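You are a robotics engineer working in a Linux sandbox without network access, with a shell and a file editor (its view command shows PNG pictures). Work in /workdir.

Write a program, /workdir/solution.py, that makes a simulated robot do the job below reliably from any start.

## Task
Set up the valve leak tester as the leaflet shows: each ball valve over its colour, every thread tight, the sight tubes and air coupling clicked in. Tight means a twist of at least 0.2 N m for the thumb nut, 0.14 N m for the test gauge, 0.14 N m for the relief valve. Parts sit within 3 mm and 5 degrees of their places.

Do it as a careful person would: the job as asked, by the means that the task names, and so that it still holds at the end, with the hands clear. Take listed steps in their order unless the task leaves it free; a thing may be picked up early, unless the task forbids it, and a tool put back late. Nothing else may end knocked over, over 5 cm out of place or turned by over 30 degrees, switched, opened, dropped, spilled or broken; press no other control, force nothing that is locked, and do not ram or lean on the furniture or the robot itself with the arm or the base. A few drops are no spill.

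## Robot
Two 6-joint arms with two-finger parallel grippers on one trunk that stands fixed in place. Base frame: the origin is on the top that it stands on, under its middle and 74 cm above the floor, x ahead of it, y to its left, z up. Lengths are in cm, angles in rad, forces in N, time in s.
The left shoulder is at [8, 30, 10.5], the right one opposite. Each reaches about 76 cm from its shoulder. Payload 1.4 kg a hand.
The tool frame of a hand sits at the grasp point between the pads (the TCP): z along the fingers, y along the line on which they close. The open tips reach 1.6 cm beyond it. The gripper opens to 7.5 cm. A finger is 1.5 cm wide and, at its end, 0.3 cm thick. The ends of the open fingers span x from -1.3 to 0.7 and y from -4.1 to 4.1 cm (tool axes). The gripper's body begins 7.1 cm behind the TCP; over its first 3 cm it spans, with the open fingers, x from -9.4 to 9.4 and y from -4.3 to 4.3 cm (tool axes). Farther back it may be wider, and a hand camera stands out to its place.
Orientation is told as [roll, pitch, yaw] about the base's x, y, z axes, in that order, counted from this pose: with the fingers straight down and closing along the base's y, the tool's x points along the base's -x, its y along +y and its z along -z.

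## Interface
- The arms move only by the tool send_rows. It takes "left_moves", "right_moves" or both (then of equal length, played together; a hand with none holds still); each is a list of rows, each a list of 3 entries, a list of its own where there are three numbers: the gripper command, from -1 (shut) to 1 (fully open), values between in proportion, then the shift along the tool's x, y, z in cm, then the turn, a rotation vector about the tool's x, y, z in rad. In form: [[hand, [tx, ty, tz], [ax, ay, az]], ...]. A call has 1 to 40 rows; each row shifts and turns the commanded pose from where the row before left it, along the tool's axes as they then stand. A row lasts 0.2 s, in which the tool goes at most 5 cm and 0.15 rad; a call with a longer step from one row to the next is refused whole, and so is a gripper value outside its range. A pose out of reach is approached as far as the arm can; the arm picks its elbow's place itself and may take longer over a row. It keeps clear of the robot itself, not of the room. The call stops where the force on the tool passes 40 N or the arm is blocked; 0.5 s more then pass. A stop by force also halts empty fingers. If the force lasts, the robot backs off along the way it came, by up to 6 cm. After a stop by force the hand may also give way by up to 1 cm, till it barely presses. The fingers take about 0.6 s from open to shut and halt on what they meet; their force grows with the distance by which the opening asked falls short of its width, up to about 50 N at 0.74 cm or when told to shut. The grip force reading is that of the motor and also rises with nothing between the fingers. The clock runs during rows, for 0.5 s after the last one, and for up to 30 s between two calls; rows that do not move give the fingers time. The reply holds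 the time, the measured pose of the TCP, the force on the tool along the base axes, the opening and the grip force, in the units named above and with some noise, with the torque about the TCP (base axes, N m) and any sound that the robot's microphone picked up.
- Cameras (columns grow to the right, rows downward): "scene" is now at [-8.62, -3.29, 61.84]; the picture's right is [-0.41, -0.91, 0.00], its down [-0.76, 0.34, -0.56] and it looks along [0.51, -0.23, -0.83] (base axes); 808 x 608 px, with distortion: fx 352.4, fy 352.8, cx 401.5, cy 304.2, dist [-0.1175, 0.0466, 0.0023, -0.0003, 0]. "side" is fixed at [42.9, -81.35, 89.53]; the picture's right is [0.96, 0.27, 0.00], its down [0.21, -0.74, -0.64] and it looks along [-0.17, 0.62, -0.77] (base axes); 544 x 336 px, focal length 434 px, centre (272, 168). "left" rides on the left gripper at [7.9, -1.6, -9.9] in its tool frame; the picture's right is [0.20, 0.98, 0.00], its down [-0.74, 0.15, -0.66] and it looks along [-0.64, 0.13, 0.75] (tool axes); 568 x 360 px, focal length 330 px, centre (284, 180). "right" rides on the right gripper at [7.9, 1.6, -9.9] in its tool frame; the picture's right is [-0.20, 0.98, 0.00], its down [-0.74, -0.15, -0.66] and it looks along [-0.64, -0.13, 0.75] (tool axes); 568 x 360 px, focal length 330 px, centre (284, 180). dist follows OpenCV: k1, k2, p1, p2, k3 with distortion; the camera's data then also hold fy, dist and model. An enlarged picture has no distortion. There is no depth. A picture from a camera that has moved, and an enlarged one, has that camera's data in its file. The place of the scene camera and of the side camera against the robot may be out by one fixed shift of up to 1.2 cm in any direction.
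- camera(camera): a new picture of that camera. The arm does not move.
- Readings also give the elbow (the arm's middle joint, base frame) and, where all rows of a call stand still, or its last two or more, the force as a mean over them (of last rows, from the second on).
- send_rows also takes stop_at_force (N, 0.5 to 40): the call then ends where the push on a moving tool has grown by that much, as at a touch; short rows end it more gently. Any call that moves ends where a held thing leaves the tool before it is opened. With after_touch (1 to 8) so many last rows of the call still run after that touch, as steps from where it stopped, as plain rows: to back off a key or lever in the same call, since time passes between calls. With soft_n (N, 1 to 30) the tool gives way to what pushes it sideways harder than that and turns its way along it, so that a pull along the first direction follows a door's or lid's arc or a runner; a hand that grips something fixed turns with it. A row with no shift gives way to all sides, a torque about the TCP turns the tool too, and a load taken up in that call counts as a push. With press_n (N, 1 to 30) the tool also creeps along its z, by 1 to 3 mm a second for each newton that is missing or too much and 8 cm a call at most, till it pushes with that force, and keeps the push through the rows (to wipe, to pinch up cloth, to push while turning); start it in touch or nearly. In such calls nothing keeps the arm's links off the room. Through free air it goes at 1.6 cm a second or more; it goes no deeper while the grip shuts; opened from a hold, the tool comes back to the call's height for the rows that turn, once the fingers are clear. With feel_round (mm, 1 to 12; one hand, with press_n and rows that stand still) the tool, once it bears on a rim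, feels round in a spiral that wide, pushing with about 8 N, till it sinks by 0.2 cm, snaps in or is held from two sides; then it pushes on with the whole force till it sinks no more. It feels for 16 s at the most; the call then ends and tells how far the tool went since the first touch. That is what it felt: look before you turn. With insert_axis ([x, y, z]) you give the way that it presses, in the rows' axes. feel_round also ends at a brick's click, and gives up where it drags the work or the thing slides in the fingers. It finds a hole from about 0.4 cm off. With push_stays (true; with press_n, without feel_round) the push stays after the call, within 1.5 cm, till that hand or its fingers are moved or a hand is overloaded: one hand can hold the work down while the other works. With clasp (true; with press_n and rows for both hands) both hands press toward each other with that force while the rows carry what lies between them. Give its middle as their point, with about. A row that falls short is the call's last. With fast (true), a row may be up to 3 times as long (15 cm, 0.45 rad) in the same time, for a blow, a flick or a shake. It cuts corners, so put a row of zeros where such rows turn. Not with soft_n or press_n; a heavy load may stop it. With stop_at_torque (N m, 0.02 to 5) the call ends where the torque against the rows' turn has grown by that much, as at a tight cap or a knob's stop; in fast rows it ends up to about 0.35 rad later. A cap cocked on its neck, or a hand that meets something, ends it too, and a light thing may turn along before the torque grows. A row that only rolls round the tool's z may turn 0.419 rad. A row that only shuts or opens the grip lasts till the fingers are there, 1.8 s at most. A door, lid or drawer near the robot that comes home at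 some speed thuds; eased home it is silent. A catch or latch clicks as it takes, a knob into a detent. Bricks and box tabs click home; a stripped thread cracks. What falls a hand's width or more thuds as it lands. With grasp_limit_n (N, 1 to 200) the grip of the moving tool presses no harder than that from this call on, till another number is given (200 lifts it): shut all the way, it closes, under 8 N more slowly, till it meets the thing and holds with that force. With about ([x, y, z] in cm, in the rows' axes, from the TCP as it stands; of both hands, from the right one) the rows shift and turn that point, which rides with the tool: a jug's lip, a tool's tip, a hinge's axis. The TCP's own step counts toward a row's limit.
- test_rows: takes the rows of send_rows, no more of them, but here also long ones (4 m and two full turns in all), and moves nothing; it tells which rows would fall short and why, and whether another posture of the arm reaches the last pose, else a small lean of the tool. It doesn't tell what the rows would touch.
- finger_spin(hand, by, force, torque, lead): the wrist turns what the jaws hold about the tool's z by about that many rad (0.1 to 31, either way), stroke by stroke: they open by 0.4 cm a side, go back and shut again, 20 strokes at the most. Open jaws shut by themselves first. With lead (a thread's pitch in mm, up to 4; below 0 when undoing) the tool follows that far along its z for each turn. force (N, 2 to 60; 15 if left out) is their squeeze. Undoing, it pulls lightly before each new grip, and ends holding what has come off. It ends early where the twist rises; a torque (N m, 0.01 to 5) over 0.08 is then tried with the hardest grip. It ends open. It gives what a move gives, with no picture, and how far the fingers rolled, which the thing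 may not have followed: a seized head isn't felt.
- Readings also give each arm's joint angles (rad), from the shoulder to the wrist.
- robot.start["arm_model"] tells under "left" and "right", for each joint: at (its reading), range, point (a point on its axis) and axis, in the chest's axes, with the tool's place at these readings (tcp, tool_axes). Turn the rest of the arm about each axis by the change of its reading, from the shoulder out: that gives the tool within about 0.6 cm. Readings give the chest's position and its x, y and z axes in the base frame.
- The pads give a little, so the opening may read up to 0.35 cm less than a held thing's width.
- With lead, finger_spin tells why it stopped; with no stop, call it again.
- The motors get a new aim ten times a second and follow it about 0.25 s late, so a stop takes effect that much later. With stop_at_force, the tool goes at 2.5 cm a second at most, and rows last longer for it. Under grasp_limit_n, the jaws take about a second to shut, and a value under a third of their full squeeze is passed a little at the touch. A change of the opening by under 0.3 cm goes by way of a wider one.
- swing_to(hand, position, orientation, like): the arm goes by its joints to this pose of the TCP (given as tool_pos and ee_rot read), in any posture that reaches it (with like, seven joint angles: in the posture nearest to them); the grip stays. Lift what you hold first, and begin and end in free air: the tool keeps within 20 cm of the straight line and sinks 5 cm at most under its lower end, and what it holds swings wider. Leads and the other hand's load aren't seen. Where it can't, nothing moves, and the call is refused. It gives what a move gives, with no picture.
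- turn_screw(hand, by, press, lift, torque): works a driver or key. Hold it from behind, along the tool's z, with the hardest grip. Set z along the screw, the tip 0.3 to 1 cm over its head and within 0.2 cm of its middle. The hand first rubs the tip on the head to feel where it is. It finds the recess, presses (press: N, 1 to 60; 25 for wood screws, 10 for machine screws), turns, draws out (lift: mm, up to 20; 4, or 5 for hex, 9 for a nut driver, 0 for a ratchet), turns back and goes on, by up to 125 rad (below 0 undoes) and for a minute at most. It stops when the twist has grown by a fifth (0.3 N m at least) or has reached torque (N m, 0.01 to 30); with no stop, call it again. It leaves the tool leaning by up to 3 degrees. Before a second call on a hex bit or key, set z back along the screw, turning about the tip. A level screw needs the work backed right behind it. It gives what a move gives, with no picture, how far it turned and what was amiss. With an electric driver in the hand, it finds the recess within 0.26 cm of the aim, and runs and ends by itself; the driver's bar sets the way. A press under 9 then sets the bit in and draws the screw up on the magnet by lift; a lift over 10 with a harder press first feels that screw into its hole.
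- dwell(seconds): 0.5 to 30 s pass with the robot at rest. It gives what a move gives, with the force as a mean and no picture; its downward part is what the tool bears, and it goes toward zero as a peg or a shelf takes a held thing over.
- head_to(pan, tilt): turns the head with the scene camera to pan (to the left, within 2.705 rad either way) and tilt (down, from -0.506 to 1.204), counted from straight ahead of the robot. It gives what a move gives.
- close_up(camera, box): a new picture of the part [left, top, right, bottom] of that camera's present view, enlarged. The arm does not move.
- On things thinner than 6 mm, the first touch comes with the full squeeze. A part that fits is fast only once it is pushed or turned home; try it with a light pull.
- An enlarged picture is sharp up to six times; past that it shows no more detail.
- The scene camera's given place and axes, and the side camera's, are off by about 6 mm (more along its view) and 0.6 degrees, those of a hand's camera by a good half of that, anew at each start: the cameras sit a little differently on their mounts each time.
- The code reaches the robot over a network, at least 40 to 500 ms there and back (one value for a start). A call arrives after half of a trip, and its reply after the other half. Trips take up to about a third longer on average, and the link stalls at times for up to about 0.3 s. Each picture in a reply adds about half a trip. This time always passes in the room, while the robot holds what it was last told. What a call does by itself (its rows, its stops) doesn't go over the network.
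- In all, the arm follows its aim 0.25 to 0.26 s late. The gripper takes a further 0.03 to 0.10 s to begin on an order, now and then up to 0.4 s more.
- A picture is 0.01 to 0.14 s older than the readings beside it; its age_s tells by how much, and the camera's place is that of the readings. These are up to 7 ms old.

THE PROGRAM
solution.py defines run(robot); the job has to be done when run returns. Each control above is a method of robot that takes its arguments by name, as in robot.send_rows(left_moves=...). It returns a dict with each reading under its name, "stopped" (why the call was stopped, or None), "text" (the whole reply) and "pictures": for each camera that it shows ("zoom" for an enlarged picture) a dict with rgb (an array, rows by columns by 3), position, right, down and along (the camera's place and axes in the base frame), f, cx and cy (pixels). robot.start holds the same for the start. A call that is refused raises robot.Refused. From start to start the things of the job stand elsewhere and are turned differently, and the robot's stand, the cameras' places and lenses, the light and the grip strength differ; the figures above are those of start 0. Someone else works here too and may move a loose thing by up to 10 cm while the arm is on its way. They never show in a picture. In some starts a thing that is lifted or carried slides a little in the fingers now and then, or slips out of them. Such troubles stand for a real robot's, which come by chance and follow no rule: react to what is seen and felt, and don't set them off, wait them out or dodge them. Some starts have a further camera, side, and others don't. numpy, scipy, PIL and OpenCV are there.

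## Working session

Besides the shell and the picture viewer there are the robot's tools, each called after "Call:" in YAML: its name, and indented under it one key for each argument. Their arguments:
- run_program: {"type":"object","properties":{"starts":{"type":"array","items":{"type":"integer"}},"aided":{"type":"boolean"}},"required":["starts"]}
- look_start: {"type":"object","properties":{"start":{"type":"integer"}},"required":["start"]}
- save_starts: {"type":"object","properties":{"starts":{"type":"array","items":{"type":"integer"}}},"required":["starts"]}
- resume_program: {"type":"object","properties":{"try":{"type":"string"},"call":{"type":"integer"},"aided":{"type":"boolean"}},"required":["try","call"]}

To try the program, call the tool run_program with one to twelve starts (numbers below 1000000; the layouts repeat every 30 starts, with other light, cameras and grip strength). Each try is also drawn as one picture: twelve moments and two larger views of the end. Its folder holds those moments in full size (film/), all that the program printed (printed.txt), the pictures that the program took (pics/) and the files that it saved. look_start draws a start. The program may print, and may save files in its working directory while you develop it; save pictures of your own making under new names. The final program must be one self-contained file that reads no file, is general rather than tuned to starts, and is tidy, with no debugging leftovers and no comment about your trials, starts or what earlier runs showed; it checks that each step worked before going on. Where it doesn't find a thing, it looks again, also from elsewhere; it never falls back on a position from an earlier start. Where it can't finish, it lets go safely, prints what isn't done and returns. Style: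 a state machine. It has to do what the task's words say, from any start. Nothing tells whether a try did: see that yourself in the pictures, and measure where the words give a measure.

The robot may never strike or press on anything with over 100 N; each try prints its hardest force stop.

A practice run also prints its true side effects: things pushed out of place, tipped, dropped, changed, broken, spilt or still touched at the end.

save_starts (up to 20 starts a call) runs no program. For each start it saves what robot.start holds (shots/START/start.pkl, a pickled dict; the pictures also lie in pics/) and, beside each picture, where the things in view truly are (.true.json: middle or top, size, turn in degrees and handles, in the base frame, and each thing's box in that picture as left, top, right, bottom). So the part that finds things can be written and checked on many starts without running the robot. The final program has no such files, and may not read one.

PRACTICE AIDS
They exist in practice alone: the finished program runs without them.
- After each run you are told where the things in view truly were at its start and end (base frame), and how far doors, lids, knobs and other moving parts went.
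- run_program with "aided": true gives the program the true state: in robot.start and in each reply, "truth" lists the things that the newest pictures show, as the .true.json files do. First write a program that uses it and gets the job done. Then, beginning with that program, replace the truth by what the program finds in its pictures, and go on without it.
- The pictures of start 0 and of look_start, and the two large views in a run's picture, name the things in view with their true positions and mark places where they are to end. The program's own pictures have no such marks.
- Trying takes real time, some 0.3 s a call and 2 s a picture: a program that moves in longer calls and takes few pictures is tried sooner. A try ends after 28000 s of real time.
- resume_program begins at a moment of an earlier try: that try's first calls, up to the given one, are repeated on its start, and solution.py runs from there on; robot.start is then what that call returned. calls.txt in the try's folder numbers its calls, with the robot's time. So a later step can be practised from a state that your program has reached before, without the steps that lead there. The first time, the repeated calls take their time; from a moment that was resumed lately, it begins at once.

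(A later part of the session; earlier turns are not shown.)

```bash
cd /workdir; cat src/g_job.py
```

```text
# ---------------------------------------------------------------- the bench

POCKETS = [(x, y) for x in (-4.6, 0, 4.6) for y in (-2.3, 2.3)]
AWAY = np.array([-200, 0, 0])
SQUARES = np.array([(x + .65, -2.83, -.9) for x in HOLES])


@dataclass(eq=False)
class Kind:
    """A kind of part and how it is handled; heights are counted from the shoulder on which it sits."""
    model: object
    colour: int
    width: float            # between the fingers
    tips: float             # height of the fingertips
    top: float
    lead_in: float          # height over its seat at which it first touches
    rest: float = 0.        # height over its seat at which it comes to rest, not yet screwed or clicked in
    squeeze: float = 30.
    spare: float = .7       # gap to each open finger
    weight: float = 0.
    pitch: float = 0.
    twist: float = 0.       # N m that count as tight
    clicks: bool = False
    leans: tuple = ()       # angles from upright at which it lies still on its side
    foot: tuple = ()        # width and fingertips' height of a second hold, near its lower end


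KINDS = {'valve': Kind(valve_shape, ANY_VALVE, 1.3, .55, 1.7, 1.7, leans=(1.08, 2.08), foot=(1.16, -1.6)),
         'plate': Kind(plate_shape, RED, 4.4, .15, 1.2, 3., squeeze=60, spare=.5, weight=2.8),
         'nut': Kind(nut_shape, BRASS, 2.75, .5, 1.5, 1.75, rest=.7, pitch=.125, twist=.2, leans=(1.57,)),
         'gauge': Kind(gauge_shape, BLACK, 4.2, 1.1, 2.8, 1.05, rest=.28, pitch=.09, twist=.14, leans=(.84, 1.57)),
         'relief valve': Kind(relief_shape, BRASS, 2.6, 1.3, 3.05, 1.05, rest=.28, pitch=.09, twist=.14, leans=(1.24, 1.57)),
         'coupling': Kind(coupling_shape, BLUE, 1.7, .7, 2.45, 1.1, rest=.75, clicks=True, leans=(1.57,)),
         'tube': Kind(tube_shape, BLUE, 2.05, 3.2, 5.3, 1.3, rest=.3, spare=.55, clicks=True, leans=(1.62,),
                      foot=(2.55, -.2))}


class Part(Node):
    """A thing that has to go to a seat on the manifold."""

    def __init__(self, world, name, parent, local):
        self.kind = KINDS[name]
        super().__init__(world, name, parent, local, SEATED, self.kind.model())
        self.votes = np.zeros(len(VALVE_COLOURS))
        self.fallen, self.lost_at = False, None

    @property
    def colour(self):
        return list(VALVE_COLOURS)[self.votes.argmax()] if self.name == 'valve' else self.kind.colour

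    def middle(self):
        return apply(self.pose(), self.shape.middle())

    def lose(self):
        """From now on it may lie anywhere near here, in any attitude."""
        if self.place()[0] > AWAY[0]:
            self.lost_at = self.place()
        self.fallen = True
        self.shape.spots[self.shape.spots[:, 6] == ANY_VALVE, 6] = self.colour
        self.put(None, frame(AWAY), FIXED)


class Room:
    """What the hand has to keep clear of, as things stand: points on all things, and the solids to lie on."""

    def __init__(self, bench, skip=None):
        things = [(node.shape, node.pose()) for node in bench.world.nodes
                  if node.shape and node.parent is not bench.arm.tool and node is not skip]
        self.points = np.vstack([apply(pose, shape.bumps) for shape, pose in things])
        self.planes = np.array([planes @ inverse(pose) for shape, pose in things for planes in shape.blocks])

    def ground_gap(self, points):
        gaps = np.einsum('spk,nk->nsp', self.planes[..., :3], points) + self.planes[..., 3]
        return np.minimum(gaps.max(2).min(1), points[:, 2])

    def ground_under(self, points):
        ground = points * [1, 1, 0]
        for height in np.arange(.25, 4.5, .5):
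            ground[self.ground_gap(points * [1, 1, 0] + height * UP) < 0, 2] = height + .25
        return ground


class Bench:
    """What is known of the things on the bench, and the means to look at them."""

    def __init__(self, robot):
        self.robot, self.world = robot, World()
        self.mats, self.scene_given = {}, None
        self.scene_camera = Node(self.world, 'scene camera', None, frame(), FIXED)
        self.manifold = Node(self.world, 'manifold', None, frame(AWAY + BLOCK_TOP * UP), FIXED, manifold_shape())
        self.plate = Part(self.world, 'plate', None, frame(AWAY + 1.2 * UP))
        self.nuts = [Part(self.world, 'nut', None, frame(AWAY)) for _ in STUDS]
        self.trays = [self.new_tray('valve tray', (6.8, 4.4, 2.3), POCKETS, ['valve'] * 6),
                      self.new_tray('tube tray', (6.8, 4.4, 1.6), POCKETS, ['tube'] * 6),
                      self.new_tray('fitting tray', (6.6, 1.7, 1.7), [(-5, 0), (0, 0), (5, 0)],
                                    ['relief valve', 'gauge', 'coupling'])]
        self.parts = [node for node in self.world.nodes if isinstance(node, Part)]
        self.strip = np.zeros((6, len(VALVE_COLOURS)))
        view = self.view_of('scene', robot.start['pictures']['scene'])
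        place = search(view, self.manifold, (30, 0), 55, .6, 36)[0][1][:3, 3]
        self.arm = Arm(robot, 'left' if place[1] > 0 else 'right', self.world)
        self.heading = self.arm.kinematics.bearing(place)
        self.middle = self.arm.kinematics.around(self.heading, 15, 0)
        self.cells = self.middle + np.mgrid[-65:66, -65:66, 0:1].reshape(3, -1).T
        self.scene_view, self.mat_maps = view, []
        self.walls = np.zeros((0, 3))

    def new_tray(self, name, size, pockets, parts):
        tray = Node(self.world, name, None, frame(AWAY + size[2] * UP), FIXED, tray_shape(*size, pockets))
        for pocket, part in zip(pockets, parts):
            Part(self.world, part, tray, frame([*pocket, 0]))
        return tray

    def view_of(self, camera, picture, whole=True):
        if whole and camera not in self.mats:
            colour = mat_colour(picture['rgb'])
            if colour is not None:
                self.mats[camera] = colour
        given = View.given_pose(picture)
        if camera == 'scene':
            if self.scene_given is None or np.abs(given - self.scene_given).max() > .02:
                self.scene_given = given
                self.scene_camera.put(None, given, (.8, .8, 1., .01, .01, .01))
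            eye = self.scene_camera
        else:
            self.arm.tool.set_joints(self.arm.kinematics.solve(given @ inverse(self.arm.given_mount)), self.arm.sides)
            eye = self.arm.camera
        return View(picture, self.mats.get(camera, self.mats['scene']), eye)

    def look(self, camera=None):
        camera = camera or self.arm.hand
        view = self.view_of(camera, self.robot.camera(camera=camera)['pictures'][camera])
        if camera == 'scene':
            self.note_cover(view)
        else:
            self.world.fit(view, list(self.arm.fingers.values()), .65)
        return view

    def look_closer(self, view, centre, size):
        """An enlarged picture of what lies within a size around a point."""
        camera = 'scene' if view.eye is self.scene_camera else self.arm.hand
        depth = apply(inverse(view.eye.pose()), centre)[2]
        half = np.minimum(view.size / view.size[0] * max(size * view.focal / depth, view.size[0] / 6), view.size) / 2
        middle = np.clip(view.project(centre), half, view.size - half)
        box = [int(value) for value in (*(middle - half), *(middle + half))]
        return self.view_of(camera, self.robot.close_up(camera=camera, box=box)['pictures']['zoom'], whole=False)

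    def shown(self, view, points):
        return view.contains(view.project(points)) & unhidden(self.world.screens(view.eye), view.eye.place(), points)

    def note_cover(self, view):
        self.mat_maps = self.mat_maps[-9:] + [(view.colours[MAT] > .3, self.world.screens(view.eye))]

    def cover(self):
        """In which cells the scene camera has seen the bare mat, and in which something else."""
        pixels = self.scene_view.project(self.cells)
        inside = np.flatnonzero(self.scene_view.contains(pixels))
        bare, covered = np.zeros((2, len(self.cells)), bool)
        for mat_map, screens in self.mat_maps:
            shown = inside[unhidden(screens, self.scene_camera.place(), self.cells[inside])]
            column, row = pixels[shown].round().astype(int).T
            bare[shown] |= mat_map[row, column]
            covered[shown] |= ~mat_map[row, column]
        return bare, covered

    def raise_walls(self):
        """Whatever covers the mat and is no known thing is taken to be a bin that grows taller towards its back."""
        known = [node for node in self.world.nodes if node.shape and node.name != 'forearm']
        bare, covered = self.cover()
        foreign = covered & ~bare & (norm(self.cells - self.arm.kinematics.base * [1, 1, 0]) > 14)
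        foreign &= unhidden([(node.shape, inverse(node.pose())) for node in known], self.scene_camera.place(), self.cells)
        grid = cv2.morphologyEx(foreign.reshape(131, 131).astype(np.uint8), cv2.MORPH_OPEN, np.ones((7, 7)))
        cells = self.cells[grid.ravel() > 0]
        cells = cells[(cells[:, :2].round() % 2 == 0).all(1)]
        before = cells[:, None] - np.arange(1, 9)[:, None] * self.manifold.pose()[:3, 1] - self.cells[0]
        rows, columns, _ = np.moveaxis(before.round().astype(int).clip(0, 130), 2, 0)
        tops = 7 + 1.5 * grid[rows, columns].cumprod(1).sum(1)
        self.walls = np.vstack([cells[tops >= height] + height * UP for height in (3, 7, 10, 13, 16, 19)])

    def clearings(self, count=3):
        """Places within easy reach where the mat is bare all round."""
        kinematics, points = self.arm.kinematics, Room(self).points[::5]
        space = cv2.distanceTransform(self.cover()[0].reshape(131, 131).astype(np.uint8), cv2.DIST_L2, 5).ravel()
        near = (space > 3) & (np.abs(norm((self.cells - kinematics.base)[:, :2]) - 30) < 10) & (norm(self.cells - self.middle) < 36)
        cells, places = self.cells[near], []
        space = np.minimum(space[near] + 2, norm(cells[:, None, :2] - points[:, :2]).min(1)).clip(None, 13)
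        while len(places) < count and space.max(initial=0) > 5:
            places.append(cells[(space - .03 * norm(cells - self.manifold.place())).argmax()])
            space = np.minimum(space, norm(cells - places[-1]) / 1.5)
        return places

    def fit(self, view, thing, least=.6, anew=False):
        """Fits a thing and what sits on it, and notes the colours that show."""
        match = self.world.fit(view, thing.family(), least, anew=anew)
        if match and thing is self.manifold:
            self.read_strip(view)
        for valve in thing.family() if match else ():
            if valve.name == 'valve':
                pixels = self.world.sights(view, [valve])[0].spot_pixels()[0]
                valve.votes += [view.colour_at(pixels, colour).sum() / 16 for colour in VALVE_COLOURS]
        return match

    def read_strip(self, view):
        pose, eye = self.manifold.pose(), view.eye.place()
        for square, votes in zip(SQUARES, self.strip):
            points = apply(pose, square + np.mgrid[-1:2, 0:1, -1:2].reshape(3, -1).T * .25)
            fineness = unit(points[4] - eye) @ pose[:3, 1] * view.focal / norm(points[4] - eye)
            pixels = view.project(points[self.shown(view, points)])
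            if fineness > 2.5 and len(pixels) > 5:
                votes += [min(fineness / 4, 1) * view.colour_at(pixels, colour).mean() for colour in VALVE_COLOURS]

    def take_best(self, view, thing, poses, doubt):
        """Puts a thing at the one of these first guesses from which it fits best."""
        matches = []
        for pose in poses:
            thing.put(None, pose, doubt)
            matches.append(self.world.fit(view, [thing], keep=False))
        thing.put(None, poses[np.argmax(matches)], doubt)

    def spot(self, view, thing):
        """Searches a view for a loose thing and confirms it by its edges."""
        before, small = thing.local, thing.name == 'nut'
        for member in thing.family():
            member.votes = np.zeros(len(VALVE_COLOURS))
        others = np.array([apply(part.pose(), 1.5 * UP) for part in self.parts if part not in thing.family()])
        thing.put(None, shifted(before, AWAY), FIXED)
        for score, pose in search(view, thing, self.middle, 55, .3 if small else .4, 1 if small else 72):
            ray = unit(apply(pose, 1.5 * UP) - view.eye.place())
            if score < .6 or small and norm(np.cross(others - view.eye.place(), ray)).min() < 2.2:
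                continue
            thing.put(None, pose, ROUGHLY_PLACED)
            if self.world.sights(view, [thing])[0].share < (.6 if thing is self.manifold else .8 if thing is self.plate else .4):
                continue
            size = 2.6 * norm(thing.shape.spots[:, :2]).max() + 7
            close = self.look_closer(view, pose[:3, 3], size) if view.eye is self.scene_camera else view
            if thing is self.manifold:
                self.take_best(close, thing, [pose, pose @ frame(axes=rot_z(PI))], ROUGHLY_PLACED)
            if thing is self.plate and self.world.fit(close, [thing], .5, keep=False):
                self.take_best(close, thing, [pose @ frame([3.6 * i, 0, 0]) for i in range(-2, 3)], ROUGHLY_PLACED)
            if self.fit(close, thing, .78 if thing is self.plate else .68, anew=True):
                if thing is not self.manifold:
                    thing.loosen((.3, .3, .5, .005, .005, 0))
                return True
        thing.put(None, before, ROUGHLY_PLACED)
        return False

    def clues(self, view, part, near, cell=.3, count=100):
        """Places where a patch of the part's colour shows that no other thing accounts for, the likeliest first."""
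        patches = view.colours[part.colour].copy()
        for other in self.parts:
            seen = apply(inverse(view.eye.pose()) @ other.pose(), other.shape.bumps)
            if other is not part and other.colour == part.colour and seen[:, 2].min() > 3:
                hull = cv2.convexHull(view.pixels(seen).astype(np.int32))
                cv2.polylines(cv2.fillConvexPoly(patches, hull, 0), [hull], True, 0, 5)
        cells = Room(self, part).ground_under(near + np.mgrid[-count:count, -count:count, 0:1].reshape(3, -1).T * cell) + UP
        pixels = view.project(cells).astype(np.float32)
        shown = cv2.remap(patches, *pixels.T.reshape(2, 2 * count, -1), cv2.INTER_LINEAR).ravel()
        shown[shown > 0] *= self.shown(view, cells[shown > 0])
        size = min(part.shape.radius(), 4) / cell
        fine, wide = (cv2.GaussianBlur(shown.reshape(2 * count, -1), (0, 0), share * size) for share in (.6, 1.8))
        strength = (fine - 1.5 * wide).clip(0)
        peaks = (strength == cv2.dilate(strength, np.ones((int(2 * size) + 1,) * 2))) & (strength > .025)
        places = cells[peaks.ravel()]
        places = places[np.argsort((12 + norm((places - near)[:, :2])) / np.sqrt(strength[peaks]))]
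        return [place for place in places if norm(self.walls[:, :2] - place[:2]).min(initial=9) > 1.5]

    def recognise(self, view, part, place, guesses=()):
        """Tries a fallen part in all attitudes at a place; returns the enlarged view, and matches with their poses."""
        long = part.name == 'plate'
        close = self.look_closer(view, place, 48 if long else 19)
        views = [close.shrunk(place, fineness) for fineness in ((5, 10, 20) if long else (9, 17, 30))]
        part.put(None, frame(AWAY), FIXED)
        for shrunk in views:
            self.blank_others(shrunk, part)
        reach, poses = 10 if long else 1.2 + .45 * np.ptp(part.shape.bumps[:, 2]), list(guesses)
        for ways, count in zip(attitudes(part), (2, 4, 10)):
            poses += likely_poses(views[0], part, place, reach, ways, count)
        found = [self.world.polished(views, part, pose) for pose in poses]
        part.put(None, frame(AWAY), FIXED)
        others = np.array([other.middle() for other in self.parts if other is not part and other.name != 'plate'])
        room = Room(self, part)

        def oddness(pose):
            hovering = abs(room.ground_gap(apply(pose, part.shape.bumps)).min())
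            return .008 * lean_of(pose) + np.clip(.04 * (hovering - .8), 0, .07)
        return views[-1], [(match - oddness(pose), pose) for match, pose in found
                           if long or norm(others - apply(pose, part.shape.middle())).min() > 1.4]

    def blank_others(self, view, part):
        """Takes a part's colour out of a view where other parts account for it."""
        others = [other for other in self.parts if other is not part and other.colour == part.colour]
        for sight in self.world.sights(view, others):
            radius = .3 * view.focal / norm(sight.thing.middle() - view.eye.place())
            for pixel in sight.spot_pixels()[0].round().astype(int):
                cv2.circle(view.colours[part.colour], pixel.tolist(), int(radius + .5), 0, -1)


# ---------------------------------------------------------------- ways and grips

YAWS = np.radians(np.arange(-180, 180, 10))
TILTS = (0, .15, -.15, .3, -.3, .45, -.45, .6, -.6, .75, .9)


@dataclass
class Grip:
    pose: np.ndarray        # the tool in the frame of the part
    width: float
    opening: float
    cost: float = 0.


def grip_on(part, tilt=0., offset=0., turn=0., hold=None):
    width, tips = hold or (part.kind.width, part.kind.tips)
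    axes = rot_z(turn) @ rot_y(-tilt) @ FINGERS_DOWN
    opening = width + 2 * part.kind.spare
    if part.fallen and part.name == 'valve' and not hold:
        tips += .2
    pads = np.array([offset, 0, tips + .5 * abs(np.sin(tilt)) + .5 * abs(np.cos(tilt))])
    if part.fallen and part.name != 'plate' and part.parent is None:
        opening = max(opening, 2 * part.shape.radius() + .75)
    return Grip(frame(pads - (FINGERTIP - .5) * axes[:, 2], axes), width, opening, 6 * abs(tilt) + offset ** 2)


class Planner:
    """Chooses poses that keep the wide gripper clear of the robot and of the things."""

    def __init__(self, bench):
        self.bench, self.arm, self.kinematics = bench, bench.arm, bench.arm.kinematics
        self.goal, self.shunned = frame(AWAY), []

    def ill_luck(self, pose):
        """A cost for going again where something has gone wrong in this step."""
        return 5 * sum(norm(pose[:2, 3] - other[:2, 3]) < 2.5 and norm(pose[:3, :3] - other[:3, :3]).max() < .45
                       for other in self.shunned)

    def wall_gap(self, pose, opening):
        walls = self.bench.walls[norm(self.bench.walls[:, :2] - pose[:2, 3]) < 20]
        return self.arm.body_gap(pose, opening, np.c_[walls, np.ones(len(walls))]) if len(walls) else 9.

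    def awkwardness(self, pose, opening, room):
        """A cost for standing here: high near the robot, near other things and near the joints' ends."""
        arm = self.arm
        margin = self.kinematics.margin(arm.tool.joints_for(pose, np.zeros(6))) if pose[2, 2] < -.4 else 0
        if margin < arm.JOINT_MARGIN + .01:
            return np.inf
        fingers, body = (room.ground_gap(apply(pose, corners)).min() for corners in arm.corners(opening))
        cost = 10 * max(.2 - margin, 0) + 4 * max(2.5 - arm.robot_gap(pose, opening), 0) ** 2
        cost += 40 * max(.15 - fingers, 0) + 20 * max(1.3 - body, 0) ** 2 + 2 * max(1.5 - self.wall_gap(pose, opening), 0)
        points = room.points[norm(room.points[:, :2] - pose[:2, 3]) < 18]
        if len(points):
            cost += 20 * max(.6 - arm.finger_gap(pose, opening, points), 0)
            cost += 8 * max(1.5 - arm.body_gap(pose, opening, np.c_[points, np.zeros(len(points))]), 0) ** 2
        return cost

    def stances(self, part, pose):
        """The poses that are the same to a part as this one, with their costs, the cheapest first."""
        if part.name == 'plate':
            return [(0, pose)]
        turned = [(yaw, tipped_to(pose[:3, 2]) @ rot_z(self.kinematics.bearing(pose[:3, 3]) + yaw)) for yaw in YAWS]
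        return sorted(((.4 * abs(yaw) + 30 * axes[2, 1] ** 2, frame(pose[:3, 3], axes))
                       for yaw, axes in turned if abs(axes[2, 1]) < .45), key=lambda option: option[0])

    def best_stance(self, part, stances, grip, room):
        """The least cost of holding a part in one of these stances and of rising from there, and that stance."""
        best, rise = (np.inf, None), max(part.kind.top - part.kind.tips, part.kind.lead_in) + .6
        for cost, stance in stances:
            if cost < best[0]:
                cost += self.awkwardness(stance @ grip.pose, grip.opening, room) + self.ill_luck(stance @ grip.pose)
            if cost < best[0]:
                risen = self.awkwardness(shifted(stance @ grip.pose, rise * UP), grip.opening, room)
                cost += .5 * risen if risen < np.inf else 30
            if cost < best[0]:
                best = (cost, stance)
        return best

    def grips(self, part):
        """The ways to hold a part; a fallen one may need any in which the fingers miss its wider portions."""
        if part.name == 'plate':
            return [grip_on(part, *way) for way in product(TILTS, (0, -1, 1, -2, 2), (0, PI))]
        if not part.fallen:
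            return [grip_on(part, tilt) for tilt in TILTS]
        bumps = part.shape.bumps
        grips = [grip_on(part, tilt, hold=hold) for tilt, hold in product(np.arange(-31, 32) * .1, {None, part.kind.foot or None})]
        return [grip for grip in grips if self.arm.finger_gap(
            grip.pose, grip.width, np.vstack([bumps[np.abs(bumps[:, 1]) > grip.width / 2 + .1], AWAY])) > .1]

    def rests(self, part, most_lean):
        """Poses in which a part can be stood or laid on the mat."""
        leans = [lean for lean in part.kind.leans if lean < most_lean]
        ways = [np.eye(3)] + [rot_z(yaw) @ rot_y(lean) for yaw in YAWS[::4] for lean in leans]
        return [frame(place - (part.shape.bumps @ axes[2]).min() * UP, axes)
                for place in self.bench.clearings() for axes in ways]

    def best_way(self, part, seat):
        """The grip, the stance for taking the part, and a pose to lay it down in first if no one grip will do."""
        room, grips = Room(self.bench, part), self.grips(part)
        stations = [part.pose(), seat]
        if part.fallen and part.kind.leans:
            stations += self.rests(part, lean_of(part.pose()) + .2)
        stances = [self.stances(part, station) for station in stations]
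        costs = np.array([[self.best_stance(part, some, grip, room)[0] for grip in grips] for some in stances])
        costs[1] += [grip.cost for grip in grips]
        costs[2:] += [.1 * grip.cost + 2 for grip in grips]
        moves = (costs[:, None] + costs).min(2)
        onward = np.where(np.arange(len(stations)) == 1, 0, np.inf)
        for _ in range(2):
            onward[2:] = (moves + onward).min(1)[2:]
        goal = (moves[0] + onward).argmin()
        if (moves[0] + onward)[goal] > (90 if part.fallen else 1000):
            raise Setback(f'the {part.name} is out of reach')
        grip = grips[(costs[0] + costs[goal]).argmin()]
        return grip, self.best_stance(part, stances[0], grip, room)[1], stations[goal] if goal > 1 else None

    def round_part(self, part, yaw):
        """The tool's pose for turning an upright part, at a yaw from the outward direction."""
        place = part.place() + .1 * UP
        return frame(place, rot_z(self.kinematics.bearing(place) + yaw)) @ grip_on(part).pose

    def stroke(self, part):
        """The first and the last yaw of the longest free clockwise turn round a part."""
        yaws, room = np.linspace(1.9, -1.9, 39), Room(self.bench, part)
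        costs = np.array([self.awkwardness(self.round_part(part, yaw), grip_on(part).opening, room) for yaw in yaws])
        for allowed, least in ((2, 11), (5, 11), (9, 11), (14, 9), (25, 8)):
            runs = np.flatnonzero(np.diff(np.r_[0, costs < allowed, 0])).reshape(-1, 2)
            first, last = max(runs, key=np.diff, default=(0, 0))
            if last - first >= least:
                return yaws[first], yaws[last - 1]
        raise Setback(f'there is no room to turn the {part.name}')

    def vantage(self, points, facing, yaw, width, heights, screens):
        """A pose, with about this yaw, from which the hand's camera sees most of these points well."""
        arm, kinematics, options = self.arm, self.kinematics, []
        bearings = kinematics.bearing(points.mean(0)) + np.linspace(-1.4, 1.4, 15)
        for bearing, distance, height, turn in product(bearings, range(12, 48, 5), heights, YAWS[8:29:2]):
            pose = kinematics.pose(kinematics.around(bearing, distance, height), turn)
            camera = pose @ arm.camera.local
            seen, rays = apply(inverse(camera), points), camera[:3, 3] - points
            inside = (np.abs(seen[:, 0]) < .78 * seen[:, 2]) & (np.abs(seen[:, 1] + .08 * seen[:, 2]) < .4 * seen[:, 2])
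            worth = inside * np.sqrt((16 * rays @ facing / norm(rays) ** 2).clip(0, 1))
            options.append((20 * (1 - worth.mean()) + 2 * abs(turn - yaw), pose, worth))
        room, best = Room(self.bench), (np.inf, None)
        for cost, pose, worth in sorted(options, key=lambda option: option[0]):
            if cost < best[0]:
                own = [(Balls(arm.balls(pose)[0]), frame())]
                own += [(finger.shape, inverse(pose @ frame([0, side * width / 2, 0]))) for side, finger in arm.fingers.items()]
                cost += 20 * (worth * ~unhidden(own + screens, apply(pose, arm.camera.local[:3, 3]), points)).mean()
            if cost < best[0]:
                cost += 3 * self.awkwardness(pose, width, room) + self.ill_luck(pose)
                best = min(best, (cost, pose), key=lambda option: option[0])
        if best[0] == np.inf:
            raise Setback('there is no place to look from')
        return best[1]

    def travel(self, pose, width=None, speed=1.):
        """Up, across at a height that clears everything on the way, and down."""
        arm, kinematics, self.goal = self.arm, self.kinematics, pose
        start, carried = arm.planned, [node for node in self.bench.parts if node.parent is arm.tool]
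        ends = [(kinematics.bearing(end[:3, 3]), kinematics.distance(end[:3, 3])) for end in (start, pose)]
        track = np.array([kinematics.around(*polar, 0) for polar in np.linspace(*ends, 40)])
        points = Room(self.bench).points
        aside = norm(points[:, None, :2] - track[:, :2]).min(1)
        hull = np.vstack([*arm.corners(arm.read('opening'))] + [apply(part.local, part.shape.bumps) for part in carried])
        hull = np.vstack([hull @ between(start, pose, share)[:3, :3].T for share in (0, .5, 1)])
        for berth in (4.7, .7) if carried else (4.7,):
            under = np.where(aside < norm(hull[:, :2])[:, None] + berth, points[:, 2], 2).max(1)
            height = (under + 1.2 - hull[:, 2]).max() + sum(.1 * part.shape.radius() for part in carried)
            if kinematics.distance(pose[:3, 3]) > 20 or arm.reaches(shifted(pose, max(height - pose[2, 3], 0) * UP)):
                break
        if start[2, 3] < height - .3:
            arm.plan_line(shifted(start, (height - start[2, 3]) * UP), speed, lean=True)
        arm.width = arm.width if width is None else width
        over = arm.leaned(shifted(pose, max(height - pose[2, 3], 0) * UP))
        arm.plan(self.way_across(arm.planned, over), speed)
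        if over[2, 3] > pose[2, 3] + .01:
            arm.plan([arm.leaned(between(shifted(pose, (over[2, 3] - pose[2, 3]) * UP), pose, share))
                      for share in (.25, .5, .75)] + [pose], .7 * speed)
        arm.go()

    def way_across(self, start, end):
        """Poses on a curve round the arm's base, bulging out or in where the hand would near the robot or a bin."""
        arm, kinematics, plate = self.arm, self.kinematics, self.bench.plate
        first, last = kinematics.solve(start), kinematics.solve(end)
        count = int(np.abs(last - first).max() / .12) + 2
        opening = max(arm.width, arm.read('opening'))

        def gaps(pose):
            own, wall = arm.robot_gap(pose, opening), self.wall_gap(pose, opening)
            if plate.parent is arm.tool:
                rim = apply(pose @ plate.local, plate.shape.bumps[:58])
                own = min(own, norm(rim[:, :2] - kinematics.base[:2]).min() - 5.5, norm(rim[:, :2]).min() - 6)
                wall = min(wall, norm(rim[::4, None] - self.bench.walls).min(initial=9) - 1.5)
            return np.array([own, wall])
        wanted = np.minimum(gaps(start), gaps(end)).clip(None, 2.)
        ways = []
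        for bulge in (0, -3, 3, -6, 6, -9, 9, -12):
            poses = []
            for share in np.arange(1, count) / count:
                pose = kinematics.forward(first + share * (last - first))
                pose[2, 3] = start[2, 3] + share * (end[2, 3] - start[2, 3])
                outward = rot_z(kinematics.bearing(pose[:3, 3]))[:, 0]
                poses.append(shifted(pose, bulge * min(4 * share, 4 - 4 * share, 1) * outward))
            try:
                poses = [arm.leaned(pose) for pose in poses]
            except Setback:
                continue
            ways.append((max(((wanted - gaps(pose)) * [1, .6]).max() for pose in poses), poses))
            if ways[-1][0] < .3:
                break
        if not ways:
            raise Setback('there is no way across')
        return min(ways, key=lambda way: way[0])[1] + [end]
```

```bash
cd /workdir; sed -n 1,300p src/h_job.py
```

```text
# ---------------------------------------------------------------- the job

PLATE_TOP = FLANGE + PLATE_THICKNESS
WASHER = .09


class Seat:
    """A place on the manifold and the part that goes there."""

    def __init__(self, label, name, *place):
        self.label, self.name, self.local = label, name, frame(np.add(place, (0, .03, 0)))
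        self.part = None


class Job:
    """The state machine.  Each state does one thing, checks it and returns the next state."""
    SETBACKS_PER_STEP = 12

    def __init__(self, robot):
        self.bench = Bench(robot)
        self.robot, self.arm, self.world = robot, self.bench.arm, self.bench.world
        self.planner = Planner(self.bench)
        self.valve_seats = [Seat(f'ball valve {i + 1}', 'valve', x, 0, 0) for i, x in enumerate(HOLES)]
        left, right = (Seat(f'thumb nut {i + 1}', 'nut', x, 0, PLATE_TOP) for i, x in enumerate(STUDS))
        gauge, relief = (Seat(name, name, *PORTS[name], WASHER) for name in ('gauge', 'relief valve'))
        clicked = [Seat('air coupling', 'coupling', *PORTS['coupling'], 0)]
        clicked += [Seat(f'sight tube {i + 1}', 'tube', x, 0, PLATE_TOP) for i, x in enumerate(HOLES)]
        self.outer_seats = [left, right, gauge, relief, *clicked]
        # The plate rocks on the valves, so both nuts come down on it before either is tightened.
        self.steps = [(self.survey, None), (self.calibrate, None), (self.find_the_rest, None), (self.read_colours, None),
                      *[(self.place, seat) for seat in self.valve_seats],
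                      (self.place, Seat('clamp plate', 'plate', 0, 0, FLANGE)),
                      *[(state, seat) for seat in (left, right) for state in (self.place, self.run_down)],
                      (self.tighten, right), (self.tighten, left),
                      *[(state, seat) for seat in (gauge, relief) for state in (self.place, self.run_down, self.tighten)],
                      *[(self.place, seat) for seat in clicked],
                      (self.park, None), (self.inspect, None)]
        self.unseen = [self.bench.manifold, self.bench.plate, *self.bench.trays, *self.bench.nuts]
        self.grip = self.stance = self.rest = None
        self.setbacks, self.catches, self.idle_twists = 0, 0, []

    @property
    def step(self):
        return self.steps[0][0]

    @property
    def seat(self):
        return self.steps[0][1]

    @property
    def part(self):
        return self.seat and self.seat.part

    def run(self):
        state = self.step
        while state:
            if self.setbacks >= self.SETBACKS_PER_STEP:
                self.give_up()
                break
            try:
                state = state()
            except (Setback, self.robot.Refused) as trouble:
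                print(f'Setback: {trouble}.')
                self.setbacks += 1
                state = self.recover
        for state, seat in self.steps:
            print('Not done:', state.__name__.replace('_', ' '), seat.label if seat else '')
        if not self.steps:
            print('The leak tester is set up.')

    def next_step(self):
        self.steps.pop(0)
        self.setbacks, self.catches, self.planner.shunned = 0, 0, []
        return self.step if self.steps else None

    # ------------------------------------------------------------ looking

    def lookouts(self):
        """Places round the arm's base from which the hand sees the bench and leaves it free to the scene camera."""
        kinematics, room = self.arm.kinematics, Room(self.bench)
        poses = [kinematics.pose(kinematics.around(self.bench.heading + turn * kinematics.side, 22, 15))
                 for turn in (1, -1, 0, 1.6, -1.6, .5, -.5)]
        return [pose for pose in poses if self.planner.awkwardness(pose, self.arm.width, room) < 4]

    def tour(self):
        """Pauses where the arm stands, and then at one lookout after the other."""
        yield
        for pose in self.lookouts():
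            self.planner.travel(pose)
            yield

    def look_from(self, yaw, points, facing=UP, width=FULL_OPENING, heights=(10.5, 14.5), screens=()):
        self.planner.travel(self.planner.vantage(points, facing, yaw, width, heights, list(screens)), width)
        return self.bench.look()

    def look_round(self, yaw, place, radius, heights=(10.5, 14.5)):
        """A picture of the surroundings of a place, from where other things hide little of them."""
        others = [(node.shape, inverse(node.pose())) for node in self.world.nodes
                  if node.shape and node.name not in ('finger', 'forearm', 'upper arm') and node is not self.part]
        points = place + np.vstack([ring(share * radius, 0, count=8)[0] for share in (.3, 1)])
        view = self.look_from(yaw, points, heights=heights, screens=others)
        self.bench.fit(view, self.bench.manifold)
        return view

    def see_manifold(self, yaw, points, facing=UP, width=FULL_OPENING):
        bench, pose = self.bench, self.bench.manifold.pose()
        view = self.look_from(yaw, apply(pose, points), pose[:3, :3] @ facing, width)
        return bench.fit(view, bench.manifold, .65) or bench.spot(view, bench.manifold)

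    def still_there(self):
        """Looks whether the loose part stands where it was, and refines its place."""
        owner = self.part.parent or self.part
        owner.loosen((.15, .15, .12, .003, .003, .01))
        view, least = self.bench.look(), .48 if self.part.fallen else .62
        return self.bench.fit(view, owner, least) and self.world.rate(view, [self.part])[0] > least - .12

    def look_at_held(self):
        """Measures how the part sits in the fingers, where it may have slid, and where its seat is."""
        view, part = self.bench.look(), self.part
        if not self.holding():
            raise Setback(f'the {part.name} has slipped out of the fingers')
        long = part.name == 'plate'
        part.loosen((.03, .01, .03, .005, .01, .003 * long))
        steady, covariance = self.world.fit(view, [part], .4, keep=False), self.world.covariance.copy()
        part.loosen((.5, .02, .5, .02, .2, .02 * long))
        if self.world.fit(view, [part], keep=False) < max(steady + .06, .66):
            self.world.covariance = covariance
        self.world.fit(view, [part])
        self.bench.fit(view, self.bench.manifold)

    def seated_height(self, view=None):
        """Measures how high the part stands over its seat; endless if it is not seen upright there."""
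        view, part = view or self.bench.look(), self.part
        self.bench.fit(view, self.bench.manifold) or self.world.fit(view, [part])
        offset = part.local[:3, 3] - self.seat.local[:3, 3]
        if self.world.rate(view, [part])[0] < .5 or norm(offset[:2]) > .25 or lean_of(part.local) > .07:
            return np.inf
        return offset[2]

    def sits_well(self, view=None):
        """Looks afresh whether the part has come to rest on its seat."""
        part = self.part
        rest = part.kind.rest if part.kind.pitch and self.step in (self.place, self.run_down) else 0
        height = rest if self.step == self.place else np.clip(part.local[2, 3] - self.seat.local[2, 3], 0, rest)
        part.put(self.bench.manifold, shifted(self.seat.local, height * UP), (.1, .1, .15, .02, .02, 0))
        return self.seated_height(view) < rest + .25

    # ------------------------------------------------------------ small moves

    def seat_pose(self):
        return self.bench.manifold.pose() @ self.seat.local

    def tool_over_seat(self, height):
        """The tool's pose that stands the held part upright at a height over its seat."""
        return shifted(self.seat_pose() @ self.stance, height * UP) @ inverse(self.part.local)

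    def tool_over_part(self, gap):
        """The tool's pose above its grip, with the fingertips higher than the part by a gap."""
        pose = self.part.pose() @ self.grip.pose
        top = apply(self.part.pose(), self.part.shape.bumps)[:, 2].max()
        tips = apply(pose, self.arm.corners(self.grip.opening)[0])[:, 2].min()
        return self.arm.leaned(shifted(pose, (top + gap - tips) * UP))

    def height(self):
        return (self.part.place() - self.seat_pose()[:3, 3])[2]

    def bring_to(self, height, free=False):
        self.arm.plan_line(self.tool_over_seat(height), .3)
        self.arm.go(free)

    def rise(self, by):
        self.arm.plan_line(shifted(self.arm.pose(), by * UP), .6, lean=True)
        self.arm.go()

    def holding(self):
        return self.arm.width == 0 and -.45 < self.arm.read('opening') - self.grip.width < .25

    def grasp(self, squeeze):
        self.arm.set_width(0, grasp_limit_n=squeeze)
        if not self.holding():
            raise Setback(f'the fingers missed the {self.part.name}')

    def held_stance(self, pose):
        """The cost and the stance in which the part, as it sits in the fingers, is best brought to a pose."""
        grip = Grip(inverse(self.part.local), self.grip.width, self.grip.opening)
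        return self.planner.best_stance(self.part, self.planner.stances(self.part, pose), grip, Room(self.bench))

    def reach_round(self, yaw):
        """Brings the open fingers down round the seated part."""
        arm, part = self.arm, self.part
        self.grip, above = grip_on(part), (part.kind.top - part.kind.tips + .8) * UP
        self.planner.travel(arm.leaned(shifted(self.planner.round_part(part, yaw), above)), self.grip.opening)
        if self.seated_height() == np.inf:
            raise Setback(f'the {part.name} is not seen on its seat')
        arm.settle(arm.leaned(shifted(self.planner.round_part(part, yaw), above)), .4)
        arm.plan_line(self.planner.round_part(part, yaw), .5, lean=True)
        arm.go()

    def turn(self, start, end):
        yaws = np.linspace(start, end, int(abs(end - start) / .1) + 2)[1:]
        self.arm.plan([self.planner.round_part(self.part, yaw) for yaw in yaws])
        self.arm.go(free=self.arm.width > 0)
        return self.arm.read('moment')[2]

    def stop_and_feel(self):
        self.arm.rows, self.arm.aim_known = [], False
        self.arm.take(self.robot.dwell(seconds=1))

    # ------------------------------------------------------------ states: getting to know the bench

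    def survey(self):
        bench = self.bench
        for _ in self.tour():
            view = bench.look('scene')
            self.unseen = [thing for thing in self.unseen if not bench.spot(view, thing)]
            if bench.manifold not in self.unseen:
                bench.raise_walls()
                return self.next_step
        raise Setback('the manifold is not to be seen')

    def calibrate(self):
        """Looks at the manifold from three postures, which shows the errors of the arm's readings."""
        points = self.bench.manifold.shape.spots[:, :3]
        views = ((0, points, 7.5), (1.4, points[points[:, 0] < 3], 4.5), (-1.4, points[points[:, 0] > -3], 2.))
        if sum(bool(self.see_manifold(yaw, some, UP, width)) for yaw, some, width in views) < 2:
            raise Setback('the hand camera does not see the manifold')
        return self.next_step

    def find_the_rest(self):
        if not self.spot_unseen():
            raise Setback(f'the {self.unseen[0].name} is not to be seen')
        self.bench.raise_walls()
        return self.next_step

    def spot_unseen(self):
        for _ in self.tour():
            for camera in (self.arm.hand, 'scene') if self.unseen else ():
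                view = self.bench.look(camera)
                self.unseen = [thing for thing in self.unseen if not self.bench.spot(view, thing)]
            if not self.unseen:
                return True
        return False

    def read_colours(self):
        for yaw in (0, 1.5, -1.5, .7, -.7):
            unread = SQUARES[self.bench.strip.max(1) < .7]
            if len(unread):
                self.see_manifold(yaw, unread[:1] if self.setbacks else unread, np.array([0, -1., 0]))
        if (self.bench.strip.max(1) < .4).sum() > 1:
            raise Setback('the colours on the manifold cannot be read')
        return self.next_step

    # ------------------------------------------------------------ states: a part from its place to its seat

    def choose(self):
        """The loose part for this seat: one that has fallen, the valve of its colour, else the nearest."""
        if self.part and self.part.fallen:
            return self.part
        loose = [part for part in self.bench.parts if part.name == self.seat.name and part.parent is not self.bench.manifold]
        loose.sort(key=lambda part: norm(part.place() - self.seat_pose()[:3, 3]))
        if self.seat.name != 'valve':
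            return loose[0]
        squares = self.bench.strip[self.valve_seats.index(self.seat):] + .02
        valves = np.array([valve.votes for valve in loose]) + .02
        alike = (squares / squares.sum(1, keepdims=True)) @ (valves / valves.sum(1, keepdims=True)).T
        return loose[linear_sum_assignment(alike.round(1), maximize=True)[1][0]]

    def place(self):
        """Chooses a part and takes the open hand over it."""
        self.seat.part = part = self.choose()
        if part.name == 'plate' and part.pose()[:3, 0] @ self.seat_pose()[:3, 0] < 0:
            part.local = part.local @ frame(axes=rot_z(PI))
        self.grip, stance, self.rest = self.planner.best_way(part, self.seat_pose())
        part.local = part.local @ inverse(part.pose()) @ stance
        self.planner.travel(self.tool_over_part(.8), self.grip.opening)
        if not self.still_there():
            return self.look_for
        return self.pick_up if self.choose().colour == part.colour else self.place

    def pick_up(self):
        arm, part, kind = self.arm, self.part, self.part.kind
        arm.settle(self.tool_over_part(.5), .6)
        arm.plan_line(self.tool_over_part(.5), .5)
        arm.plan_line(part.pose() @ self.grip.pose, .5)
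        arm.go()
        self.still_there()
        arm.settle(part.pose() @ self.grip.pose, .2)
        self.grasp(kind.squeeze)
        local = inverse(arm.pose()) @ part.pose()
        if part.fallen:
            local[:3, :3] = self.grip.pose[:3, :3].T
        local[1, 3] = 0
        part.put(arm.tool, local, (.1, .03, .08, .015, .03 + .04 * part.fallen, .015 * (part.name == 'plate' or part.fallen)))
        arm.load_point, arm.sounds = local[:3, 3], ''
        arm.plan_load(-kind.weight, 2)
        self.rise(min(kind.lead_in, 1.7) + .8)
        self.look_at_held()
        return self.carry if self.rest is None else self.lay_down
```

```bash
cd /workdir; sed -n 300,600p src/h_job.py
```

```text
        return self.carry if self.rest is None else self.lay_down

    def carry(self):
        kind = self.part.kind
        cost, stance = self.held_stance(self.seat_pose())
        if cost > 60 and kind.leans:
            self.rest = None
            return self.lay_down
        if cost == np.inf:
            raise Setback(f'the {self.part.name} sits askew in the fingers')
        self.stance = inverse(self.seat_pose()) @ stance
        self.planner.travel(self.arm.leaned(self.tool_over_seat(kind.lead_in + 1.2)), speed=.6 if kind.weight else 1)
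        self.look_at_held()
        return self.align

    def align(self):
        kind = self.part.kind
        self.bring_to(kind.lead_in + .4, free=not self.catches)
        self.look_at_held()
        self.arm.settle(self.tool_over_seat(kind.lead_in + .2), .12, self.part.local[:3, 3])
        return self.insert

    def insert(self):
        """Lowers the part by short steps, so that the soft arm pushes only gently where it catches."""
        kind = self.part.kind
        self.arm.sounds = ''
        while self.height() > kind.rest + .15:
            before = self.height()
            self.bring_to(max(before - .65, kind.rest - .2))
            if kind.weight:
                self.look_at_held()
            stalled, askew = self.height() > before - .12, lean_of(self.part.pose()) > (.04 if kind.weight else .12)
            if askew or stalled and self.height() > min(kind.rest + .35, kind.lead_in - .45):
                self.catches += 1
                if self.catches % 5 == 0:
                    raise Setback(f'the {self.part.name} does not go in')
                return self.align if askew or kind.weight or self.catches % 2 else self.feel_for_hole
            if stalled:
                break
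        return self.click if kind.clicks else self.let_go

    def feel_for_hole(self):
        """Feels round the rim on which the part bears, until it sinks."""
        before = self.height()
        self.arm.feel_round()
        return self.insert if self.height() < before - .15 else self.align

    def click(self):
        """Pushes harder step by step until the catch is heard."""
        for force in (4, 9, 14, 19, 24):
            if 'snap' not in self.arm.sounds:
                self.arm.plan_load(force, 1)
                self.bring_to(max(self.height() - .25, -.1))
        if 'snap' not in self.arm.sounds:
            raise Setback(f'the {self.part.name} has not clicked in')
        self.arm.plan_load(2, 2)
        self.bring_to(self.height())
        return self.let_go

    def let_go(self):
        arm, part, kind = self.arm, self.part, self.part.kind
        if kind.weight:
            arm.plan_load(0, 3)
            arm.go(free=False)
        arm.set_width(self.grip.opening)
        arm.load = 0
        part.put(self.bench.manifold, self.seat.local, SEATED)
        self.rise(kind.top - kind.tips + 1)
        if not self.sits_well() or 'pop' in arm.sounds:
            raise Setback(f'the {part.name} is not seen to sit well')
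        return self.next_step

    # ------------------------------------------------------------ states: threads

    def run_down(self):
        """Spins the part down its thread, stroke by stroke, until it all but touches."""
        arm, part, kind = self.arm, self.part, self.part.kind
        first, last = self.planner.stroke(part)
        self.reach_round(first)
        expected = np.inf
        for _ in range(int(2 * kind.rest / kind.pitch * 2 * PI / (first - last)) + 3):
            height = self.seated_height()
            if height == np.inf:
                raise Setback(f'the {part.name} is not seen on its seat')
            angle = min((height - .02) / kind.pitch * 2 * PI, first - last)
            if angle < .6 or expected < height < .1:
                return self.next_step
            expected = height - .4 * angle / (2 * PI) * kind.pitch
            self.grasp(14)
            self.idle_twists.append(self.turn(first, first - angle))
            arm.set_width(self.grip.opening)
            part.local[2, 3] -= angle / (2 * PI) * kind.pitch
            part.loosen((0, 0, .03, 0, 0, 0))
            self.turn(first - angle, first)
        raise Setback(f'the {part.name} does not take its thread')

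    def tighten(self):
        """Turns on in small steps until the twist, beyond the joints' friction, is twice what is asked."""
        arm, kind = self.arm, self.part.kind
        friction = np.median(self.idle_twists)
        first, last = self.planner.stroke(self.part)
        self.reach_round(first)
        for _ in range(int(16 / (first - last)) + 1):
            self.grasp(200)
            yaw, twist = first, .1
            while yaw > last and twist < 2 * kind.twist:
                step = min(.07 if twist > .06 else .25, yaw - last + .01)
                twist, yaw = self.turn(yaw, yaw - step) - friction, yaw - step
            arm.set_width(self.grip.opening)
            if twist >= 2 * kind.twist:
                break
            self.turn(yaw, first)
        self.rise(kind.top - kind.tips + 1)
        self.part.loosen((0, 0, .1, 0, 0, 0))
        if self.seated_height() > .15 or twist < 2 * kind.twist:
            raise Setback(f'the {self.part.name} does not come tight')
        return self.next_step

    # ------------------------------------------------------------ states: when something has gone wrong

    def recover(self):
        """Gets the hand clear and decides where to take the step up again."""
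        arm, part = self.arm, self.part
        self.planner.shunned.append(self.planner.goal)
        self.planner.goal = frame(AWAY)
        self.stop_and_feel()
        if not part:
            return self.step
        if part.parent is arm.tool and self.holding():
            arm.load = -part.kind.weight
            self.rise(np.clip(part.kind.lead_in + 1.2 - self.height(), .5, 4))
            self.look_at_held()
            return self.lay_down if self.rest is not None or part.kind.leans and self.setbacks % 3 == 0 else self.carry
        if part.parent is arm.tool:
            part.lose()
        arm.load = 0
        if self.grip and arm.width < self.grip.opening:
            arm.set_width(self.grip.opening)
        if arm.pose()[2, 3] < 13:
            self.rise(3)
        if part.parent is self.bench.manifold:
            return self.verify
        if part.fallen:
            part.lose()
        return self.search if part.fallen else self.place

    def verify(self):
        """Looks from other sides whether a part sits on its seat; if not, it has to be fitted anew."""
        part = self.part
        for yaw in (1.2, -1.2, 0) if 'pop' not in self.arm.sounds else ():
            if self.sits_well(self.look_round(yaw, part.middle() + part.kind.top / 2 * UP, min(part.shape.radius() + 1, 9))):
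                return self.next_step if self.step in (self.place, self.verify) else self.step
        order = [self.place, self.run_down, self.tighten, self.verify] if part.kind.pitch else [self.place, self.verify]
        self.steps[:0] = [(state, self.seat) for state in order[:order.index(self.step)]]
        part.lose()
        return self.search

    def look_for(self):
        """A loose thing is not where it was: someone has moved it, or it has been knocked out of its place."""
        self.setbacks += 1
        self.unseen = [self.part.parent or self.part]
        if not self.part.fallen and self.setbacks < 4 and self.spot_unseen():
            return self.place
        self.part.lose()
        return self.search

    def search(self):
        """Looks for a lost part round where it was last known, and then from all the lookouts."""
        bench, part = self.bench, self.part
        near = Room(bench).ground_under(part.lost_at[None])[0] + UP

        def views():
            for yaw in np.roll((1.2, -1.2, 0), self.setbacks):
                yield self.look_round(yaw, near, 8, heights=(14.5,))
                yield bench.look('scene')
            for _ in self.tour():
                yield bench.look()
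                yield bench.look('scene')
        for view in views():
            if view.eye is bench.scene_camera:
                bench.fit(view, bench.manifold)
            for place in bench.clues(view, part, near)[:2]:
                match, pose = max(bench.recognise(view, part, place)[1], key=lambda pair: pair[0], default=(0, None))
                if match > .56:
                    part.put(None, pose, FALLEN)
                    return self.study
        raise Setback(f'the {part.name} is not to be found')

    def study(self):
        """Looks at a fallen part from side after side until the pictures agree on how it lies."""
        part, sightings, guesses = self.part, [], [self.part.pose()]

        def support(pose):
            return np.mean([max([match for match, other in found if alike(part, pose, other)] + [.5]) for found in sightings])
        for count, yaw in enumerate((1.2, -1.2, .2, -1.8, 1.8), 1):
            middle = part.middle()
            view = self.look_round(yaw, middle, min(part.shape.radius() + 2, 9))
            close, found = self.bench.recognise(view, part, middle, guesses)
            sightings.append(found)
            poses = sorted((pose for some in sightings[::-1] for _, pose in some), key=support, reverse=True)
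            guesses = [poses[0], next((pose for pose in poses if not alike(part, pose, poses[0])), poses[0])]
            match, pose = self.world.polished([close], part, guesses[0])
            part.put(None, pose if match > .57 else guesses[0], (3, 3, 3, .06, .06, .06))
            lead = support(guesses[0]) - support(guesses[1])
            if count > 1 and min(match, support(guesses[0])) > .57 and lead > .012 * (5 - count) - .001:
                self.world.accept(self.world.refine(close, [part]))
                return self.place
            if count > 1 and support(guesses[0]) < .54:
                break
        raise Setback(f'it is not clear how the {part.name} lies')

    def lay_down(self):
        """Puts the part down on the mat, so that it can be gripped anew."""
        arm, part = self.arm, self.part
        self.setbacks += 1
        options = [(*self.held_stance(rest), 4 * lean_of(rest))
                   for rest in (self.planner.rests(part, PI) if self.rest is None else [self.rest])]
        cost, stance, _ = min(options, key=lambda option: option[0] + option[2], default=(np.inf, None, 0))
        self.rest = None
        if cost == np.inf:
            raise Setback(f'there is no place to lay the {part.name} down')
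        self.planner.travel(arm.leaned(shifted(stance, 1.5 * UP) @ inverse(part.local)))
        self.look_at_held()
        for height in np.arange(.5, -1, -.25):
            arm.plan_line(shifted(stance, height * UP) @ inverse(part.local), .3)
            arm.go(free=False)
            if height < .1 and part.place()[2] > stance[2, 3] + height + .12:
                break
        arm.set_width(max(self.grip.opening, 2 * part.shape.radius() + .75))
        part.fallen = True
        part.put(None, stance, FALLEN)
        self.rise(np.ptp(part.shape.bumps @ stance[2, :3]) + 1)
        return self.study

    def give_up(self):
        """Puts down what the hand holds and takes it clear, as far as that can be done."""
        for move in (self.stop_and_feel, self.put_away, lambda: self.arm.set_width(max(self.arm.width, 5.5)),
                     lambda: self.rise(5), self.withdraw):
            try:
                move()
            except (Setback, self.robot.Refused) as trouble:
                print(f'Setback: {trouble}.')

    def put_away(self):
        """Sets a held part down on the mat or, failing that, on what lies under it."""
        part = self.part
        if part and part.parent is self.arm.tool and self.holding():
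            if part.kind.leans:
                self.lay_down()
            else:
                points = apply(part.pose(), part.shape.bumps)
                self.rise(-(points - Room(self.bench).ground_under(points))[:, 2].min())

    # ------------------------------------------------------------ states: the end

    def withdraw(self):
        poses = self.lookouts()
        if poses:
            self.planner.travel(poses[0])
        else:
            self.rise(6)

    def park(self):
        self.withdraw()
        return self.next_step

    def inspect(self):
        """Looks the finished tester over; a part that does not seem to be in its seat is looked into."""
        bench = self.bench
        view = bench.look_closer(bench.look('scene'), apply(bench.manifold.pose(), [0, 2, 2]), 50)
        if bench.fit(view, bench.manifold):
            ratings = [(self.world.rate(view, [seat.part]), seat) for seat in self.outer_seats]
            doubtful = [(self.verify, seat) for (edges, _, count), seat in ratings if count > 40 and edges < .45]
            self.steps += doubtful + [(self.park, None)] * bool(doubtful)
        return self.next_step


def run(robot):
    Job(robot).run()
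```

Call:
resume_program:
  try: "027_start39"
  call: 334
  aided: true

```text
start 39: the program ran to its end; ended at 715 s after 21 calls; force stops 0; side effects: none; picture: runs/028_start39/film.png
truly, at the start (base frame, cm): ball valve middle [23.7, 60.1, 2.3], turned -174.0 degrees; ball valve middle [27.8, 65.1, 2.3], turned -174.0 degrees; ball valve middle [28.7, 56.0, 2.3], turned -174.0 degrees; ball valve middle [23.2, 64.7, 2.3], turned -174.0 degrees; ball valve middle [28.3, 60.5, 2.3], turned -174.0 degrees; ball valve middle [24.1, 55.5, 2.3], turned -174.0 degrees; clamp plate middle [43.1, 31.4, 1.8], turned -80.0 degrees; thumb nut middle [45.8, 53.5, 0.8], turned 151.0 degrees; thumb nut middle [38.2, 58.9, 0.8], turned 164.0 degrees; sight tube middle [15.1, 9.6, 3.8], turned -167.0 degrees; sight tube middle [16.1, 5.1, 3.8], turned -167.0 degrees; sight tube middle [17.1, 0.6, 3.8], turned -167.0 degrees; sight tube middle [19.6, 10.6, 3.8], turned -167.0 degrees; sight tube middle [20.6, 6.1, 3.8], turned -167.0 degrees; sight tube middle [21.6, 1.6, 3.8], turned -167.0 degrees; test gauge middle [44.3, 5.6, 2.6], turned -90.0 degrees
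truly, at the end (base frame, cm): ball valve middle [25.7, 43.0, 2.8], turned 169.0 degrees; ball valve middle [25.7, 25.0, 2.8], turned -166.0 degrees; ball valve middle [25.7, 35.8, 2.8], turned 153.0 degrees; ball valve middle [25.7, 32.2, 2.8], turned 114.0 degrees; ball valve middle [25.7, 28.6, 2.8], turned 134.0 degrees; ball valve middle [25.7, 39.4, 2.8], turned 155.0 degrees; clamp plate middle [25.7, 34.1, 3.7], turned -90.0 degrees; thumb nut middle [25.7, 20.2, 5.8], turned 49.0 degrees; thumb nut middle [25.7, 47.8, 5.1], turned -69.0 degrees; sight tube middle [15.1, 9.6, 3.8], turned -167.0 degrees; sight tube middle [16.1, 5.1, 3.8], turned -167.0 degrees; sight tube middle [17.1, 0.6, 3.8], turned -167.0 degrees; sight tube middle [19.6, 10.6, 3.8], turned -167.0 degrees; sight tube middle [20.6, 6.1, 3.8], turned -167.0 degrees; sight tube middle [21.6, 1.6, 3.8], turned -167.0 degrees; test gauge middle [44.3, 5.6, 2.6], turned -90.0 degrees
The leak tester is set up.
```

```bash
cd /workdir; cat runs/028_start39/printed.txt | cut -c1-400 | tail -60; cat runs/028_start39/calls.txt | tail -25 | cut -c1-250
```

```text
The leak tester is set up.
331 657.7 s send_rows
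332 657.9 s camera
333 659.6 s send_rows
334 661.1 s send_rows
335 677.9 s send_rows
336 678.0 s camera
337 679.1 s swing_to
338 680.5 s send_rows
339 680.6 s camera
340 682.7 s send_rows
341 684.1 s send_rows
342 685.5 s send_rows
343 702.4 s send_rows
344 702.5 s camera
345 703.5 s swing_to
346 704.9 s send_rows
347 705.0 s camera
348 707.0 s send_rows
349 708.2 s send_rows
350 709.6 s send_rows
351 711.1 s send_rows
352 712.5 s send_rows
353 713.5 s send_rows
354 715.1 s send_rows
355 715.2 s camera
```

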